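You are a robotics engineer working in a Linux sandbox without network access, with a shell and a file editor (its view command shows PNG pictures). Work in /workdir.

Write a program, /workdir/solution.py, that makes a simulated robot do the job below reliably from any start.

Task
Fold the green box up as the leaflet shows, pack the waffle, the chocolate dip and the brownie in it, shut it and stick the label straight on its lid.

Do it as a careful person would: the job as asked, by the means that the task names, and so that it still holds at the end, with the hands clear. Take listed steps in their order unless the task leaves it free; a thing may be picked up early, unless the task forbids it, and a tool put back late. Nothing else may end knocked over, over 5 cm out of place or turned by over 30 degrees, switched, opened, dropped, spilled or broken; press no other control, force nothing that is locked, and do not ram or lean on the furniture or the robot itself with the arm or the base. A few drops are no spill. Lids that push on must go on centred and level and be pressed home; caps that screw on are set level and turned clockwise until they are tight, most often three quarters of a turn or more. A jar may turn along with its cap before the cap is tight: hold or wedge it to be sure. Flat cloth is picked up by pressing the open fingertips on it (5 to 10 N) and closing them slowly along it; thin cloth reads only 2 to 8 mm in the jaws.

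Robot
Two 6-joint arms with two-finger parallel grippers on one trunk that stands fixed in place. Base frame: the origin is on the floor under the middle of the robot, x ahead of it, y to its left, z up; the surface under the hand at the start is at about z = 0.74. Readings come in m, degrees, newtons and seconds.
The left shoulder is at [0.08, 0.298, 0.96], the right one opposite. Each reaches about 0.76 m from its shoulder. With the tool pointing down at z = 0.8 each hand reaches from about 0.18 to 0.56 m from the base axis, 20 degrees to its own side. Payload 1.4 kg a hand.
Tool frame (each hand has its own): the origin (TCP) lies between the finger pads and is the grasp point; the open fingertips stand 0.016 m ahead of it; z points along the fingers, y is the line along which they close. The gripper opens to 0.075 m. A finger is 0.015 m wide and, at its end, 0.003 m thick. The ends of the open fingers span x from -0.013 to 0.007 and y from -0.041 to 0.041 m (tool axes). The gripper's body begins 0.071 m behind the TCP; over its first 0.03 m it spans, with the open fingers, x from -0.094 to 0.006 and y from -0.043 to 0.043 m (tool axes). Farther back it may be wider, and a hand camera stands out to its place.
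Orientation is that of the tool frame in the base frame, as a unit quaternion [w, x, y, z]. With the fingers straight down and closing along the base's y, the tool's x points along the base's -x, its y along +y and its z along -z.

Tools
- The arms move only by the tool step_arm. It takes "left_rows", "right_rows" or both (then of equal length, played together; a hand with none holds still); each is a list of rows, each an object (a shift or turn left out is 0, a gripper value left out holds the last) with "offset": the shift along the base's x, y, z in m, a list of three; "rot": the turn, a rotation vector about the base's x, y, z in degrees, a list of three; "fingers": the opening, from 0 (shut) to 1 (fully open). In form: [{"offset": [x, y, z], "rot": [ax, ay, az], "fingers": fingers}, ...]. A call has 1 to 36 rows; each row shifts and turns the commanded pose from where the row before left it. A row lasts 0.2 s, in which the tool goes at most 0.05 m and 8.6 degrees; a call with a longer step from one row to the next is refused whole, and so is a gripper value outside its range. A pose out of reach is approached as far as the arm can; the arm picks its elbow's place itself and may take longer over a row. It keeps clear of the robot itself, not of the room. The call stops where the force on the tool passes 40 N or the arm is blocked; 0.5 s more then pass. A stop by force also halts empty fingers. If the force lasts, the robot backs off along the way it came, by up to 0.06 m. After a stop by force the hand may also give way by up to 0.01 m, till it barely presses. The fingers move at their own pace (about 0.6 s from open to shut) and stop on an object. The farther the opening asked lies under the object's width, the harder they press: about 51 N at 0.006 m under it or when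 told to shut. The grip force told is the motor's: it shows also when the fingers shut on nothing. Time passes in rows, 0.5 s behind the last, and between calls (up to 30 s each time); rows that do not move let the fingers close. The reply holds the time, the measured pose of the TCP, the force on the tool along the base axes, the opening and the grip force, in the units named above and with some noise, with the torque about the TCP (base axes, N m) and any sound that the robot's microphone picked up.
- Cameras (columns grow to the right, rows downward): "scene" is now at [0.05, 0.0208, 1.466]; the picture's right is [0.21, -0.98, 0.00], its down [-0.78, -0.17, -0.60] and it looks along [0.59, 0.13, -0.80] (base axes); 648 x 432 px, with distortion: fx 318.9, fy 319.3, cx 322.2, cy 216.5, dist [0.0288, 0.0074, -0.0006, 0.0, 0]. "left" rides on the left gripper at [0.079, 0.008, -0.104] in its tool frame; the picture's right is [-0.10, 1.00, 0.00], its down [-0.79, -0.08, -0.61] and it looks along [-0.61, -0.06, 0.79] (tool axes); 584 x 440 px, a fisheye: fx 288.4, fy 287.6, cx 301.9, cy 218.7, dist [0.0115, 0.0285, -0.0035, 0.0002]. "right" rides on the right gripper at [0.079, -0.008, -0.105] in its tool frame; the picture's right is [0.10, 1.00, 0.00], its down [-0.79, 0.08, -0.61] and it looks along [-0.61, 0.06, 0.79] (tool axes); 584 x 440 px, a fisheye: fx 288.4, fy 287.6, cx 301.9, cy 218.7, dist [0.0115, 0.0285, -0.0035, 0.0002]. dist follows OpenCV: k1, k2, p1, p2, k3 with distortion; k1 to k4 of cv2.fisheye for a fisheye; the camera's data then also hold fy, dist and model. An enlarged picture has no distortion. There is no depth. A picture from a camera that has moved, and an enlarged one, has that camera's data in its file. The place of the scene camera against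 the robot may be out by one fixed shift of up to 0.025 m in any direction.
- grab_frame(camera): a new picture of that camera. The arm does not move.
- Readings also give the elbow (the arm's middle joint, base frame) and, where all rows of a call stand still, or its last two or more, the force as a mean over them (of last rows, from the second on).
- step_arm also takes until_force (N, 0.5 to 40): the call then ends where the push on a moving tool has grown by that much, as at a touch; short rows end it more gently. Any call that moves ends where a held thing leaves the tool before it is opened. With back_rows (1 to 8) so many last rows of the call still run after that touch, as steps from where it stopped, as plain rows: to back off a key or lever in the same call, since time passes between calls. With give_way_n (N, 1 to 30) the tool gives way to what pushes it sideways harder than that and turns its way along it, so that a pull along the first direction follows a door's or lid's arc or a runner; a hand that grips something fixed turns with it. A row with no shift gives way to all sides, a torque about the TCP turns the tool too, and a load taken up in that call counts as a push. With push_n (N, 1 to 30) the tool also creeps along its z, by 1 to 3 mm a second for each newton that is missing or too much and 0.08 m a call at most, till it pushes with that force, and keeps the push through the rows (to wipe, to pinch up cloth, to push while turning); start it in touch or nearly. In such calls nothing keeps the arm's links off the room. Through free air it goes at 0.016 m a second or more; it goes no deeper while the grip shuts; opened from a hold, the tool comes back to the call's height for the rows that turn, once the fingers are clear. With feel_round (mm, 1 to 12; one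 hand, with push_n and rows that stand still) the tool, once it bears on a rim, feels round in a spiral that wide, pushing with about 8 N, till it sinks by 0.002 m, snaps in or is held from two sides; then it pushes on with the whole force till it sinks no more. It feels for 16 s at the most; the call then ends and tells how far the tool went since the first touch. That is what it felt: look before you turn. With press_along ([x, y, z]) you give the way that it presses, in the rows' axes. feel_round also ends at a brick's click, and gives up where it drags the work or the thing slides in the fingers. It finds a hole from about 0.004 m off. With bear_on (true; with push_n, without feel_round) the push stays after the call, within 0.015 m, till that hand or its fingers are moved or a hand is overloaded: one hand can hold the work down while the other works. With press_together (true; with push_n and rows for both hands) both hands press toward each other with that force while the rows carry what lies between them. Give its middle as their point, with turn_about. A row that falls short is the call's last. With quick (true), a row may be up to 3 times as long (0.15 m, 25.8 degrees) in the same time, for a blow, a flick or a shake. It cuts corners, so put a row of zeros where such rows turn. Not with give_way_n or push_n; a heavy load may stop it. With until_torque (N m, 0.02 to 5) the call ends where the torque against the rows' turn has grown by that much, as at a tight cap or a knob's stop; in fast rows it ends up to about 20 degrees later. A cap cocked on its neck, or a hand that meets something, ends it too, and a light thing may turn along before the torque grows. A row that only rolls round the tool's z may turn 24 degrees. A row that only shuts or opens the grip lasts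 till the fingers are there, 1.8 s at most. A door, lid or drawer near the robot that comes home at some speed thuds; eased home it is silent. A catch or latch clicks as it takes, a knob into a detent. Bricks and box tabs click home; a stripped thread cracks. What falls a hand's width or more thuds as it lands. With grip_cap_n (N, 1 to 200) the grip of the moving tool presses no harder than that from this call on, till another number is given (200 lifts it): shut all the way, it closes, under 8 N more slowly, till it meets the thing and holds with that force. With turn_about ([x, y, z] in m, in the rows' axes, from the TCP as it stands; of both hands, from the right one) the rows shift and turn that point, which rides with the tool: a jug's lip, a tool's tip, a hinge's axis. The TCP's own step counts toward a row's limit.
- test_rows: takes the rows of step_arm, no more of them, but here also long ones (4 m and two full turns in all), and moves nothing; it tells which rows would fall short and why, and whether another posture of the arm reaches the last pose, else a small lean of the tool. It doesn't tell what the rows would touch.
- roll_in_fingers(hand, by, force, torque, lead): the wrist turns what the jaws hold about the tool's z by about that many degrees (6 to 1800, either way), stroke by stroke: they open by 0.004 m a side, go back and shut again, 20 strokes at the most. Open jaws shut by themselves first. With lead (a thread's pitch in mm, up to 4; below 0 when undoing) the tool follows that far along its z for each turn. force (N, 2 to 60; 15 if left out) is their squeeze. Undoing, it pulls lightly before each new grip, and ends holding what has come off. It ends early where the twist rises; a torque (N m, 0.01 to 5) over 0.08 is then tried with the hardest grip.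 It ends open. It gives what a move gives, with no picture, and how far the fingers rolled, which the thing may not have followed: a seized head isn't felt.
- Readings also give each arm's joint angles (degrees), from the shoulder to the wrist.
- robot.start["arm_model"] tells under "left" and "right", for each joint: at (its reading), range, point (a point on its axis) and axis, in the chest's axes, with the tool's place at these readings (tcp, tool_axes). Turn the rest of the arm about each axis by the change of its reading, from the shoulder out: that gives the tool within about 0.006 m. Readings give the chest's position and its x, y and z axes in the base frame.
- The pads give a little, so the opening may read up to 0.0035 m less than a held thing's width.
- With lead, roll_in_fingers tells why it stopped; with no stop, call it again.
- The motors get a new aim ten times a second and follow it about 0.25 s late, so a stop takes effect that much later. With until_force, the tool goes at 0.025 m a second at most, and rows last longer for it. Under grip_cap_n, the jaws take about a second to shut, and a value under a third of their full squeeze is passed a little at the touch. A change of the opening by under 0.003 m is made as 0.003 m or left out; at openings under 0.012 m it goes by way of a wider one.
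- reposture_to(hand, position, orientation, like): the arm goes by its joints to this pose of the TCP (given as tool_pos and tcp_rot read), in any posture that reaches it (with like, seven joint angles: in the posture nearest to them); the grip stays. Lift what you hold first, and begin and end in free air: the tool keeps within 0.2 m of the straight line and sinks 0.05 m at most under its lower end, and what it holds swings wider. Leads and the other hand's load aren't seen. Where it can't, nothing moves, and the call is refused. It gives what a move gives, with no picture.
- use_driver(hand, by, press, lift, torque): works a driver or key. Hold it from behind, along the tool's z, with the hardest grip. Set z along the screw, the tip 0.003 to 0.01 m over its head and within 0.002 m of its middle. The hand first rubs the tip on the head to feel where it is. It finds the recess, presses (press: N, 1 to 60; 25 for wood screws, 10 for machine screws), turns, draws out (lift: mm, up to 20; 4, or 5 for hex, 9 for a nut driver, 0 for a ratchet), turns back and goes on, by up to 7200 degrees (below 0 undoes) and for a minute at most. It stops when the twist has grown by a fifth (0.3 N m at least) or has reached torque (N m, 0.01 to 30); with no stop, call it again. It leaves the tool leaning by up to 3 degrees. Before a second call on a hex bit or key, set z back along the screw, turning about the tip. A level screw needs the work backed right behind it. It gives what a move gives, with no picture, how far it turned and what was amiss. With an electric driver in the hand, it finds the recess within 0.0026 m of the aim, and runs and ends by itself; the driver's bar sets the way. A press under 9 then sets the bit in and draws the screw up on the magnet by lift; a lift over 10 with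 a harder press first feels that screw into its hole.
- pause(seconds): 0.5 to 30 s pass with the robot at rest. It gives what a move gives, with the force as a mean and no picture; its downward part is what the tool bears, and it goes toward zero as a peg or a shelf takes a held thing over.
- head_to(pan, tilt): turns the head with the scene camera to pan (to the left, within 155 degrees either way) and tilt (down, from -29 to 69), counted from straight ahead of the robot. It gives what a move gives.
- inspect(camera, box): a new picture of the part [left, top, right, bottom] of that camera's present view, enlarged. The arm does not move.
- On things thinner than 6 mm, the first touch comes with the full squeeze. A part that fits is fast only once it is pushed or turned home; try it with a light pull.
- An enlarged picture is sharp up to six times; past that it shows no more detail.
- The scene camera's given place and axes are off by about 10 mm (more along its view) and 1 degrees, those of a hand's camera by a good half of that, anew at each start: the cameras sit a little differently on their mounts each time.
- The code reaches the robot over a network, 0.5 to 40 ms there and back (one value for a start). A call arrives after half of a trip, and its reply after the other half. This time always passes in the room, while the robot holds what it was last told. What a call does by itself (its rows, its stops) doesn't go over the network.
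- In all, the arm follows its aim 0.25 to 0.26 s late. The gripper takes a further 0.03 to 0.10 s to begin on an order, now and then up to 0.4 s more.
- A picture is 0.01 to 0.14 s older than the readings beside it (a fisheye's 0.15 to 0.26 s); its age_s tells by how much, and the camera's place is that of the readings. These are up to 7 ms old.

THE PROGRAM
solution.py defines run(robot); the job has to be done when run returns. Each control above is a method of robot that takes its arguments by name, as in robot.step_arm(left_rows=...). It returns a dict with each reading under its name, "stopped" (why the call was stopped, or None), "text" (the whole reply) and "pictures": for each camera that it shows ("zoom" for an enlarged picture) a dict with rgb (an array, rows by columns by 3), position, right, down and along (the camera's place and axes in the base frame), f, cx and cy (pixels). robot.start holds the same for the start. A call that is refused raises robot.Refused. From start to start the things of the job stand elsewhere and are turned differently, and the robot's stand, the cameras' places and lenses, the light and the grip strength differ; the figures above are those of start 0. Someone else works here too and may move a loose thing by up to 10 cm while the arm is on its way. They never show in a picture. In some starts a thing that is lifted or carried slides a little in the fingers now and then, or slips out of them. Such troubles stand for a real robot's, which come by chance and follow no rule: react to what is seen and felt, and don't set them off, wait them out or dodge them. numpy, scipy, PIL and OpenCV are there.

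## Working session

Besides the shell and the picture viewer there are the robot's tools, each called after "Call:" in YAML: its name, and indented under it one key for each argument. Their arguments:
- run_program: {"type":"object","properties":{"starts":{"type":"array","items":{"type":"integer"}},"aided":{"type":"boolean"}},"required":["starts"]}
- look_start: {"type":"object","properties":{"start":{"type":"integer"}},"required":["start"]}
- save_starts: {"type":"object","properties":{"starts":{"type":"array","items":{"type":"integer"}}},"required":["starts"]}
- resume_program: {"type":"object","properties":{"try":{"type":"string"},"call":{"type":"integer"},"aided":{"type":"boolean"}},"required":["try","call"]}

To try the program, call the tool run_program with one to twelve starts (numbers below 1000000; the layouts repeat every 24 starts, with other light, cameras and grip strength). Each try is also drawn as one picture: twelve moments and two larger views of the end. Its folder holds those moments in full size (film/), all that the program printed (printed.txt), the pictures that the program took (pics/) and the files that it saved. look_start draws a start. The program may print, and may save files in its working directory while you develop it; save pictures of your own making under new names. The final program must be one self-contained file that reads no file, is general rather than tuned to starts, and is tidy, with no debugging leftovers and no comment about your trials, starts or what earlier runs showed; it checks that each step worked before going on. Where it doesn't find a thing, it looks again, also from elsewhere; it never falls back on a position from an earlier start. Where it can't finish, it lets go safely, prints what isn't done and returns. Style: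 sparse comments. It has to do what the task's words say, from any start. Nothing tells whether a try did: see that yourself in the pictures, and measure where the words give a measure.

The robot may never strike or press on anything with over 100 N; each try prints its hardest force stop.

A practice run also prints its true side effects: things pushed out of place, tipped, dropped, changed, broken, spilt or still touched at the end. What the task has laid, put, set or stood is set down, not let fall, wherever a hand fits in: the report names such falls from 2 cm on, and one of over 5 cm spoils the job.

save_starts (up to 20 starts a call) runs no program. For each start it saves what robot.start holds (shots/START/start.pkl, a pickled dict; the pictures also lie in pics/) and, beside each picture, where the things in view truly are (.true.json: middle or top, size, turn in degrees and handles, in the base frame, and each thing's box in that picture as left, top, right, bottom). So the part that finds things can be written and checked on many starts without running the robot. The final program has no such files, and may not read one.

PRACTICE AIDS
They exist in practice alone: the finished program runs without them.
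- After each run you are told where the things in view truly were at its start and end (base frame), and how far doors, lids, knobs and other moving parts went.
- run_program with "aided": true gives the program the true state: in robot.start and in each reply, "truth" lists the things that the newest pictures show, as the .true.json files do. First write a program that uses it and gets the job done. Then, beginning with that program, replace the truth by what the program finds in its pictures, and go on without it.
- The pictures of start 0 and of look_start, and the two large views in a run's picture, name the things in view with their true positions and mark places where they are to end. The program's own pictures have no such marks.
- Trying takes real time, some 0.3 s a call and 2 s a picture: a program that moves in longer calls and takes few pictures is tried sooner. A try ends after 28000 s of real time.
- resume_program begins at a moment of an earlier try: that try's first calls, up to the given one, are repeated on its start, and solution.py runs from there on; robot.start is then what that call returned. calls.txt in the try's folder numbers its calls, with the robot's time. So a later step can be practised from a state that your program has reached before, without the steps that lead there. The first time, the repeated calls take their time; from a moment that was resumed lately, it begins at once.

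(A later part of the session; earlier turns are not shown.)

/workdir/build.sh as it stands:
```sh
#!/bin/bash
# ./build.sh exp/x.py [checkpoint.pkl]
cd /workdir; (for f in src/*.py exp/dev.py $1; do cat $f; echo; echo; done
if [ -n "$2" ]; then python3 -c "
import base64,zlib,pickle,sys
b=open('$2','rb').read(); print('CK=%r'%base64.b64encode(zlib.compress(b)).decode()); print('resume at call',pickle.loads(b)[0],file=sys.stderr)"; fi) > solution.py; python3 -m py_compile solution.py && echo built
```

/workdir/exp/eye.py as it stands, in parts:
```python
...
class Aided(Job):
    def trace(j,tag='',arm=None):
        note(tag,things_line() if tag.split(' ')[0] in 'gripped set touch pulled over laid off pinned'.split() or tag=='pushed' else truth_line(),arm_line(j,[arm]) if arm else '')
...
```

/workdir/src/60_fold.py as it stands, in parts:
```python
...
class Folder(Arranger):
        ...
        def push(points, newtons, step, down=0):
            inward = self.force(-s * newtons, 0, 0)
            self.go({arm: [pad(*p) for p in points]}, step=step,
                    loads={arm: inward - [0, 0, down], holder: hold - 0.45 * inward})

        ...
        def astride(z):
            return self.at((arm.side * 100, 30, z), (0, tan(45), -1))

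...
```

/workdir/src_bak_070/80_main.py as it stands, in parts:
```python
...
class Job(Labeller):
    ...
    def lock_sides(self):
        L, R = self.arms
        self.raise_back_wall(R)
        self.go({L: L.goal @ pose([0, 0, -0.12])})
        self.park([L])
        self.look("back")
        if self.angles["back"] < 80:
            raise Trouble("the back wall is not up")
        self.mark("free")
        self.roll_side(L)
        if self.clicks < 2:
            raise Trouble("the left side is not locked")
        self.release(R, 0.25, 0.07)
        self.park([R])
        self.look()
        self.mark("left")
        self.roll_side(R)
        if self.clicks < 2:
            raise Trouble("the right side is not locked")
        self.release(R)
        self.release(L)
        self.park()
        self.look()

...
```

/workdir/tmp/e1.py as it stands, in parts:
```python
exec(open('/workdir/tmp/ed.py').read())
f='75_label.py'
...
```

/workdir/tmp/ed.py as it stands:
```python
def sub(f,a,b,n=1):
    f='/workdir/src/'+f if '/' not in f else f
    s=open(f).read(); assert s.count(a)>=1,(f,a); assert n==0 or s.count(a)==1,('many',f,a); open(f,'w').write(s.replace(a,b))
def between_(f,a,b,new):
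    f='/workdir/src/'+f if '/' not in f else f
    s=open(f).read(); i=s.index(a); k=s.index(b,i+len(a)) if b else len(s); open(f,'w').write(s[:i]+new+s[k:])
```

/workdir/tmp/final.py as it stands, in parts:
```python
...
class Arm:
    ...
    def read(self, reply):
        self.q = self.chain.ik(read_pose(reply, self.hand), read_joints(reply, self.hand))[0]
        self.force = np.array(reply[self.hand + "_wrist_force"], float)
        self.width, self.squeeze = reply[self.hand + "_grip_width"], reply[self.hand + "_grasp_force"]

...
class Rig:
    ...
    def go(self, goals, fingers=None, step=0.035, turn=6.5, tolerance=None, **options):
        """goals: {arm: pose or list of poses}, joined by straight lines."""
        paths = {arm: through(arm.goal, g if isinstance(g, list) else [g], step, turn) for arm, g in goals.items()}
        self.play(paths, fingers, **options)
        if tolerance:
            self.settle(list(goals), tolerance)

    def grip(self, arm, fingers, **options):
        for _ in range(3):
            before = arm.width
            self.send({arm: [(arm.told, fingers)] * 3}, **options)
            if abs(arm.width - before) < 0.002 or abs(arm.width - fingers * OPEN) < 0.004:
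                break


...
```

```bash
cd /workdir && sed -n 341,366p src/60_fold.py; for s in 110 111 117 123 126 151 144 145 146; do echo "== $s"; grep -E "palm|ridge|down [0-9]|STOPPED" runs/089_start$s/log.txt | cut -c1-230 | sed -E 's/box \[[^|]*\|//; s/(F|B|fe.|be.)=[-0-9]+ //g' | tail -7; done
```

```text
    def press_ridge(self, arm):
        """Leans the jaws along the double wall till the palm presses its ridge and the tabs go home."""
        def astride(z):
            return self.at((arm.side * 100, 30, z), (0, tan(45), -1))

        self.grip(arm, 0.0, grip_cap_n=5)
        self.go({arm: astride(17)}, step=0.006, turn=3, loads={arm: np.zeros(3)})
        self.trace("leaned %s" % self.clicks, arm)
        arm.contact = PALM
        for newtons in (12, 19, 25, 30):
            self.go({arm: [astride(10)] * 3}, step=0.003, loads={arm: [0, 0, -newtons]})
            self.trace("palm %s" % self.clicks, arm)
            if arm.force[2] > 30:
                break
        load = arm.load
        for _ in range(3):
            if self.clicks >= 2:
                break
            # The tabs stand beside their slots: squeeze them over, and let go of them under the palm's push.
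            self.go({arm: [astride(19)] * 2}, step=0.003, loads={arm: np.zeros(3)})
            self.grip(arm, 0.0, grip_cap_n=45)
            self.trace("again", arm)
            self.go({arm: [astride(10)] * 3}, step=0.003, loads={arm: 0.7 * load})
            self.grip(arm, (arm.width + 0.0035) / OPEN)
            self.bear({arm: load}, 3)
            self.trace("palm %s" % self.clicks, arm)
== 110
[341] palm 2  oL=32 tL=26 iL=3 oR=90 tR=80 iR=100 r tip [96.  26.2 18.7] err [-4.  -3.8  8.7] F [ 1. -7. 25.] g23.5 w9
[342] palm 2  oL=32 tL=26 iL=3 oR=90 tR=81 iR=100 r tip [97.6 23.5 12.1] err [-2.4 -6.5  2.1] F [ 1. -5. 28.] g21.9 w9
[343] palm 2  oL=32 tL=26 iL=3 oR=90 tR=82 iR=98 r tip [96.7 23.9 12.2] err [-3.3 -6.1  2.2] F [-1. -3. 30.] g21.5 w9
[377] down 0  oL=90 tL=78 iL=102 oR=90 tR=83 iR=97 l tip [-99.1  17.5  23.3] err [ 0.9 -0.5  1.3] F [ 0. -2. 20.] g21.8 w9
[380] palm 2  oL=90 tL=80 iL=100 oR=90 tR=83 iR=97 l tip [-99.9  26.5  18.9] err [ 0.1 -3.5  8.9] F [ -3. -10.  23.] g24.9 w9
[381] palm 2  oL=90 tL=81 iL=99 oR=90 tR=83 iR=97 l tip [-101.6   26.3   16.4] err [-1.6 -3.7  6.4] F [-1. -7. 28.] g22.3 w9
[382] palm 2  oL=90 tL=82 iL=98 oR=90 tR=83 iR=97 l tip [-103.7   24.8   15.8] err [-3.7 -5.2  5.8] F [-3. -7. 34.] g22.2 w9
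== 111
[392] palm 2  oL=33 tL=30 iL=6 oR=90 tR=83 iR=97 r tip [97.2 22.6 14.4] err [-2.8 -7.4  4.4] F [ 0. -6. 22.] g6.9 w10
[393] palm 2  oL=33 tL=30 iL=6 oR=90 tR=90 iR=90 r tip [97.6 21.5  9.7] err [-2.4 -8.5 -0.3] F [ 1. -4. 27.] g6.6 w10
[394] palm 2  oL=33 tL=30 iL=6 oR=90 tR=90 iR=90 r tip [98.8 19.4  8.1] err [ -1.2 -10.6  -1.9] F [ 1. -4. 32.] g7.0 w10
[426] down 2  oL=90 tL=80 iL=101 oR=90 tR=90 iR=91 l tip [-101.    18.9   22.2] err [-1.   0.9  0.2] F [ 1.  3. 13.] g27.8 w9
[429] palm 2  oL=90 tL=80 iL=101 oR=90 tR=90 iR=91 l tip [-102.8   24.8   20.4] err [-2.8 -5.2 10.4] F [ -2. -12.  27.] g28.1 w9
[430] palm 2  oL=90 tL=80 iL=101 oR=90 tR=90 iR=91 l tip [-102.9   23.3   16.9] err [-2.9 -6.7  6.9] F [ -3. -11.  29.] g28.1 w9
[431] palm 2  oL=90 tL=80 iL=100 oR=90 tR=90 iR=91 l tip [-103.1   23.6   16.8] err [-3.1 -6.4  6.8] F [ -3. -12.  37.] g28.1 w9
== 117
[327] palm 0  oL=34 tL=29 iL=1 oR=90 tR=69 iR=111 r tip [98.4 21.1 16.8] err [-1.6 -8.9  6.8] F [ 1. -8. 25.] g32.8 w9
[328] palm 0  oL=34 tL=29 iL=1 oR=90 tR=69 iR=111 r tip [97.6 19.4 12.6] err [ -2.4 -10.6   2.6] F [ 1. -6. 28.] g33.2 w9
[329] palm 0  oL=34 tL=29 iL=1 oR=90 tR=70 iR=110 r tip [98.  16.7 10.6] err [ -2.  -13.3   0.6] F [ 2. -7. 33.] g33.1 w9
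[334] palm 2  oL=34 tL=29 iL=1 oR=90 tR=92 iR=88 r tip [97.7 17.1  8.5] err [ -2.3 -12.9  -1.5] F [-1. -5. 32.] g0.0 w12
[368] down 0  oL=90 tL=78 iL=102 oR=90 tR=92 iR=88 l tip [-100.9   14.9   19.3] err [-0.9 -3.1 -2.7] F [ 2.  2. 14.] g33.3 w9
[371] palm 2  oL=90 tL=80 iL=101 oR=90 tR=92 iR=88 l tip [-102.8   21.2   17.1] err [-2.8 -8.8  7.1] F [ -3. -12.  28.] g35.2 w9
[372] palm 2  oL=90 tL=80 iL=101 oR=90 tR=92 iR=88 l tip [-102.1   20.8   14.7] err [-2.1 -9.2  4.7] F [ -3. -11.  32.] g34.6 w9
== 123
[446] palm 0  oL=33 tL=25 iL=3 oR=90 tR=70 iR=110 r tip [97.6 17.8 14.1] err [ -2.4 -12.2   4.1] F [-1. -2. 28.] g31.2 w9
[447] palm 0  oL=33 tL=25 iL=3 oR=90 tR=72 iR=108 r tip [99.1 15.1  8.8] err [ -0.9 -14.9  -1.2] F [-2.  2. 31.] g31.3 w9
[452] palm 2  oL=32 tL=25 iL=3 oR=90 tR=89 iR=92 r tip [98.  22.7 11. ] err [-2.  -7.3  1. ] F [ 1. -5. 28.] g0.0 w13
[486] down 0  oL=90 tL=77 iL=103 oR=90 tR=88 iR=92 l tip [-98.8  16.5  19. ] err [ 1.2 -1.5 -3. ] F [ 0.  2. 15.] g29.2 w9
[489] palm 2  oL=90 tL=80 iL=101 oR=90 tR=88 iR=92 l tip [-100.4   25.7   17.9] err [-0.4 -4.3  7.9] F [ -3. -11.  26.] g29.4 w9
[490] palm 2  oL=90 tL=80 iL=101 oR=90 tR=88 iR=92 l tip [-101.    23.9   14.2] err [-1.  -6.1  4.2] F [ -3. -12.  30.] g29.6 w9
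[491] palm 2  oL=90 tL=81 iL=100 oR=90 tR=88 iR=92 l tip [-101.1   22.9   13.2] err [-1.1 -7.1  3.2] F [ -3. -11.  35.] g29.1 w9
== 126
[323] palm 2  oL=30 tL=29 iL=1 oR=90 tR=82 iR=98 r tip [93.3 21.5 12.4] err [-6.7 -8.5  2.4] F [-0. -2. 17.] g3.8 w10
[324] palm 2  oL=30 tL=29 iL=1 oR=90 tR=91 iR=90 r tip [92.2 20.9 10.6] err [-7.8 -9.1  0.6] F [ 1. -3. 23.] g3.7 w10
[325] palm 2  oL=30 tL=29 iL=1 oR=90 tR=91 iR=90 r tip [93.8 17.8  4.3] err [ -6.2 -12.2  -5.7] F [-3. -0. 26.] g4.6 w10
[326] palm 2  oL=30 tL=29 iL=1 oR=90 tR=91 iR=90 r tip [92.1 17.7  4.1] err [ -7.9 -12.3  -5.9] F [-4. -0. 32.] g3.6 w10
[361] down 0  oL=90 tL=77 iL=104 oR=90 tR=90 iR=90 l tip [-100.9   18.5   19.7] err [-0.9  0.5 -2.3] F [ 1. -0. 18.] g27.3 w9
[364] palm 2  oL=90 tL=80 iL=101 oR=90 tR=90 iR=90 l tip [-101.8   27.6   16.6] err [-1.8 -2.4  6.6] F [ -1. -13.  28.] g27.7 w9
[365] palm 2  oL=90 tL=80 iL=101 oR=90 tR=90 iR=90 l tip [-102.6   27.    14.7] err [-2.6 -3.   4.7] F [ -2. -12.  32.] g27.5 w9
== 151
[408] palm 0  oL=31 tL=30 iL=1 oR=90 tR=73 iR=108 r tip [91.4 24.1 18.4] err [-8.6 -5.9  8.4] F [-1. -5. 20.] g19.5 w9
[409] palm 0  oL=31 tL=30 iL=1 oR=90 tR=80 iR=100 r tip [90.9 22.9 15.3] err [-9.1 -7.1  5.3] F [ 2. -7. 25.] g20.1 w9
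[410] palm 2  oL=31 tL=30 iL=1 oR=90 tR=80 iR=100 r tip [91.3 20.2 10.5] err [-8.7 -9.8  0.5] F [-0. -5. 30.] g19.4 w9
[411] palm 2  oL=31 tL=30 iL=1 oR=90 tR=81 iR=99 r tip [89.5 19.9 10.2] err [-10.5 -10.1   0.2] F [-2. -4. 34.] g19.7 w9
[446] down 2  oL=90 tL=80 iL=100 oR=90 tR=82 iR=98 l tip [-100.6   19.1   21.7] err [-0.6  1.1 -0.3] F [ 1.  1. 17.] g21.3 w9
[449] palm 2  oL=90 tL=80 iL=100 oR=90 tR=82 iR=98 l tip [-101.2   28.4   19.7] err [-1.2 -1.6  9.7] F [ -3. -12.  27.] g21.6 w9
[450] palm 2  oL=90 tL=80 iL=100 oR=90 tR=82 iR=98 l tip [-102.1   27.    16.2] err [-2.1 -3.   6.2] F [ -3. -11.  31.] g22.2 w9
== 144
[332] palm 2  oL=31 tL=26 iL=3 oR=90 tR=87 iR=94 r tip [96.2 24.9 17.5] err [-3.8 -5.1  7.5] F [-1. -5. 21.] g1.7 w9
[333] palm 2  oL=31 tL=26 iL=3 oR=90 tR=90 iR=90 r tip [96.5 23.5 14. ] err [-3.5 -6.5  4. ] F [ 0. -4. 26.] g1.5 w9
[334] palm 2  oL=31 tL=26 iL=3 oR=90 tR=90 iR=90 r tip [97.3 21.7 10.9] err [-2.7 -8.3  0.9] F [-0. -2. 32.] g1.8 w9
[365] down 2  oL=90 tL=80 iL=100 oR=90 tR=90 iR=90 l tip [-100.1   16.4   16.9] err [-0.1 -1.6 -5.1] F [ 1.  1. 14.] g12.7 w9
[368] palm 2  oL=90 tL=91 iL=90 oR=90 tR=90 iR=90 l tip [-102.1   18.4   10.9] err [ -2.1 -11.6   0.9] F [-3. -8. 30.] g6.5 w9
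[369] palm 2  oL=90 tL=91 iL=90 oR=90 tR=90 iR=90 l tip [-102.3   18.1   10. ] err [ -2.3 -11.9   0. ] F [-1. -6. 34.] g6.8 w9
[537] STOPPED stopped in row 1 (right hand): the held thing left the tool; the commanded pose is now the measured one
== 145
[356] down 2  oL=31 tL=28 iL=1 oR=90 tR=80 iR=100 r tip [94.7 19.2 17. ] err [-5.3  1.2 -5. ] F [-2.  3.  9.] g7.3 w10
[359] palm 2  oL=31 tL=28 iL=1 oR=90 tR=84 iR=96 r tip [96.9 21.7 13.4] err [-3.1 -8.3  3.4] F [-1. -4. 22.] g6.0 w9
[360] palm 2  oL=31 tL=28 iL=1 oR=90 tR=90 iR=90 r tip [97.7 19.9  9.4] err [ -2.3 -10.1  -0.6] F [ 0. -4. 27.] g6.5 w9
[361] palm 2  oL=31 tL=28 iL=1 oR=90 tR=90 iR=90 r tip [97.8 18.4  7.5] err [ -2.2 -11.6  -2.5] F [-1. -2. 32.] g6.2 w9
[394] down 0  oL=90 tL=78 iL=102 oR=90 tR=90 iR=90 l tip [-99.   17.3  20.1] err [ 1.  -0.7 -1.9] F [ 1.  1. 12.] g13.3 w9
[397] palm 2  oL=90 tL=91 iL=90 oR=90 tR=90 iR=91 l tip [-100.4   20.8   13.9] err [-0.4 -9.2  3.9] F [-2. -8. 26.] g7.3 w9
[398] palm 2  oL=90 tL=91 iL=90 oR=90 tR=90 iR=91 l tip [-100.7   19.9   10.6] err [ -0.7 -10.1   0.6] F [-1. -5. 31.] g7.0 w9
== 146
[471] down 0  oL=31 tL=28 iL=1 oR=90 tR=68 iR=112 r tip [93.7 14.2 18.8] err [-6.3 -3.8 -3.2] F [-4.  2. 13.] g30.1 w9
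[474] palm 0  oL=31 tL=28 iL=1 oR=90 tR=71 iR=109 r tip [96.2 20.3 18.6] err [-3.8 -9.7  8.6] F [ 1. -8. 22.] g29.3 w9
[475] palm 0  oL=31 tL=28 iL=1 oR=90 tR=72 iR=108 r tip [96.7 19.  14.7] err [ -3.3 -11.    4.7] F [-0. -6. 28.] g29.6 w9
[476] palm 0  oL=31 tL=28 iL=1 oR=90 tR=74 iR=107 r tip [98.  17.  13.3] err [ -2.  -13.    3.3] F [-0. -6. 34.] g29.2 w9
[481] palm 2  oL=31 tL=28 iL=1 oR=90 tR=90 iR=89 r tip [97.2 17.9 11.5] err [ -2.8 -12.1   1.5] F [-0. -4. 32.] g0.1 w12
[515] down 0  oL=90 tL=80 iL=101 oR=90 tR=91 iR=90 l tip [-98.2  18.4  20. ] err [ 1.8  0.4 -2. ] F [ 1.  1. 13.] g12.9 w9
[518] palm 2  oL=90 tL=90 iL=90 oR=90 tR=91 iR=90 l tip [-100.4   20.1   13.1] err [-0.4 -9.9  3.1] F [-2. -7. 31.] g7.5 w9
```

```bash
cd /workdir && python3 - <<'P'
exec(open('/workdir/tmp/ed.py').read())
sub('60_fold.py','''            if self.clicks >= 2:
                break
            # The tabs stand beside their slots: squeeze them over, and let go of them under the palm's push.
            self.go({arm: [astride(19)] * 2}, step=0.003, loads={arm: np.zeros(3)})
            self.grip(arm, 0.0, grip_cap_n=45)
            self.trace("again", arm)
            self.go(''','''            if self.clicks < 2:
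                # The tabs stand beside their slots: squeeze them over.
                self.go({arm: [astride(19)] * 2}, step=0.003, loads={arm: np.zeros(3)})
                self.grip(arm, 0.0, grip_cap_n=45)
                self.trace("again", arm)
            elif arm.squeeze < 9:
                break
            # The inner wall slides home only once the jaws let go of it.
            self.go(''')
P
./build.sh exp/eye.py
```

```text
built
```

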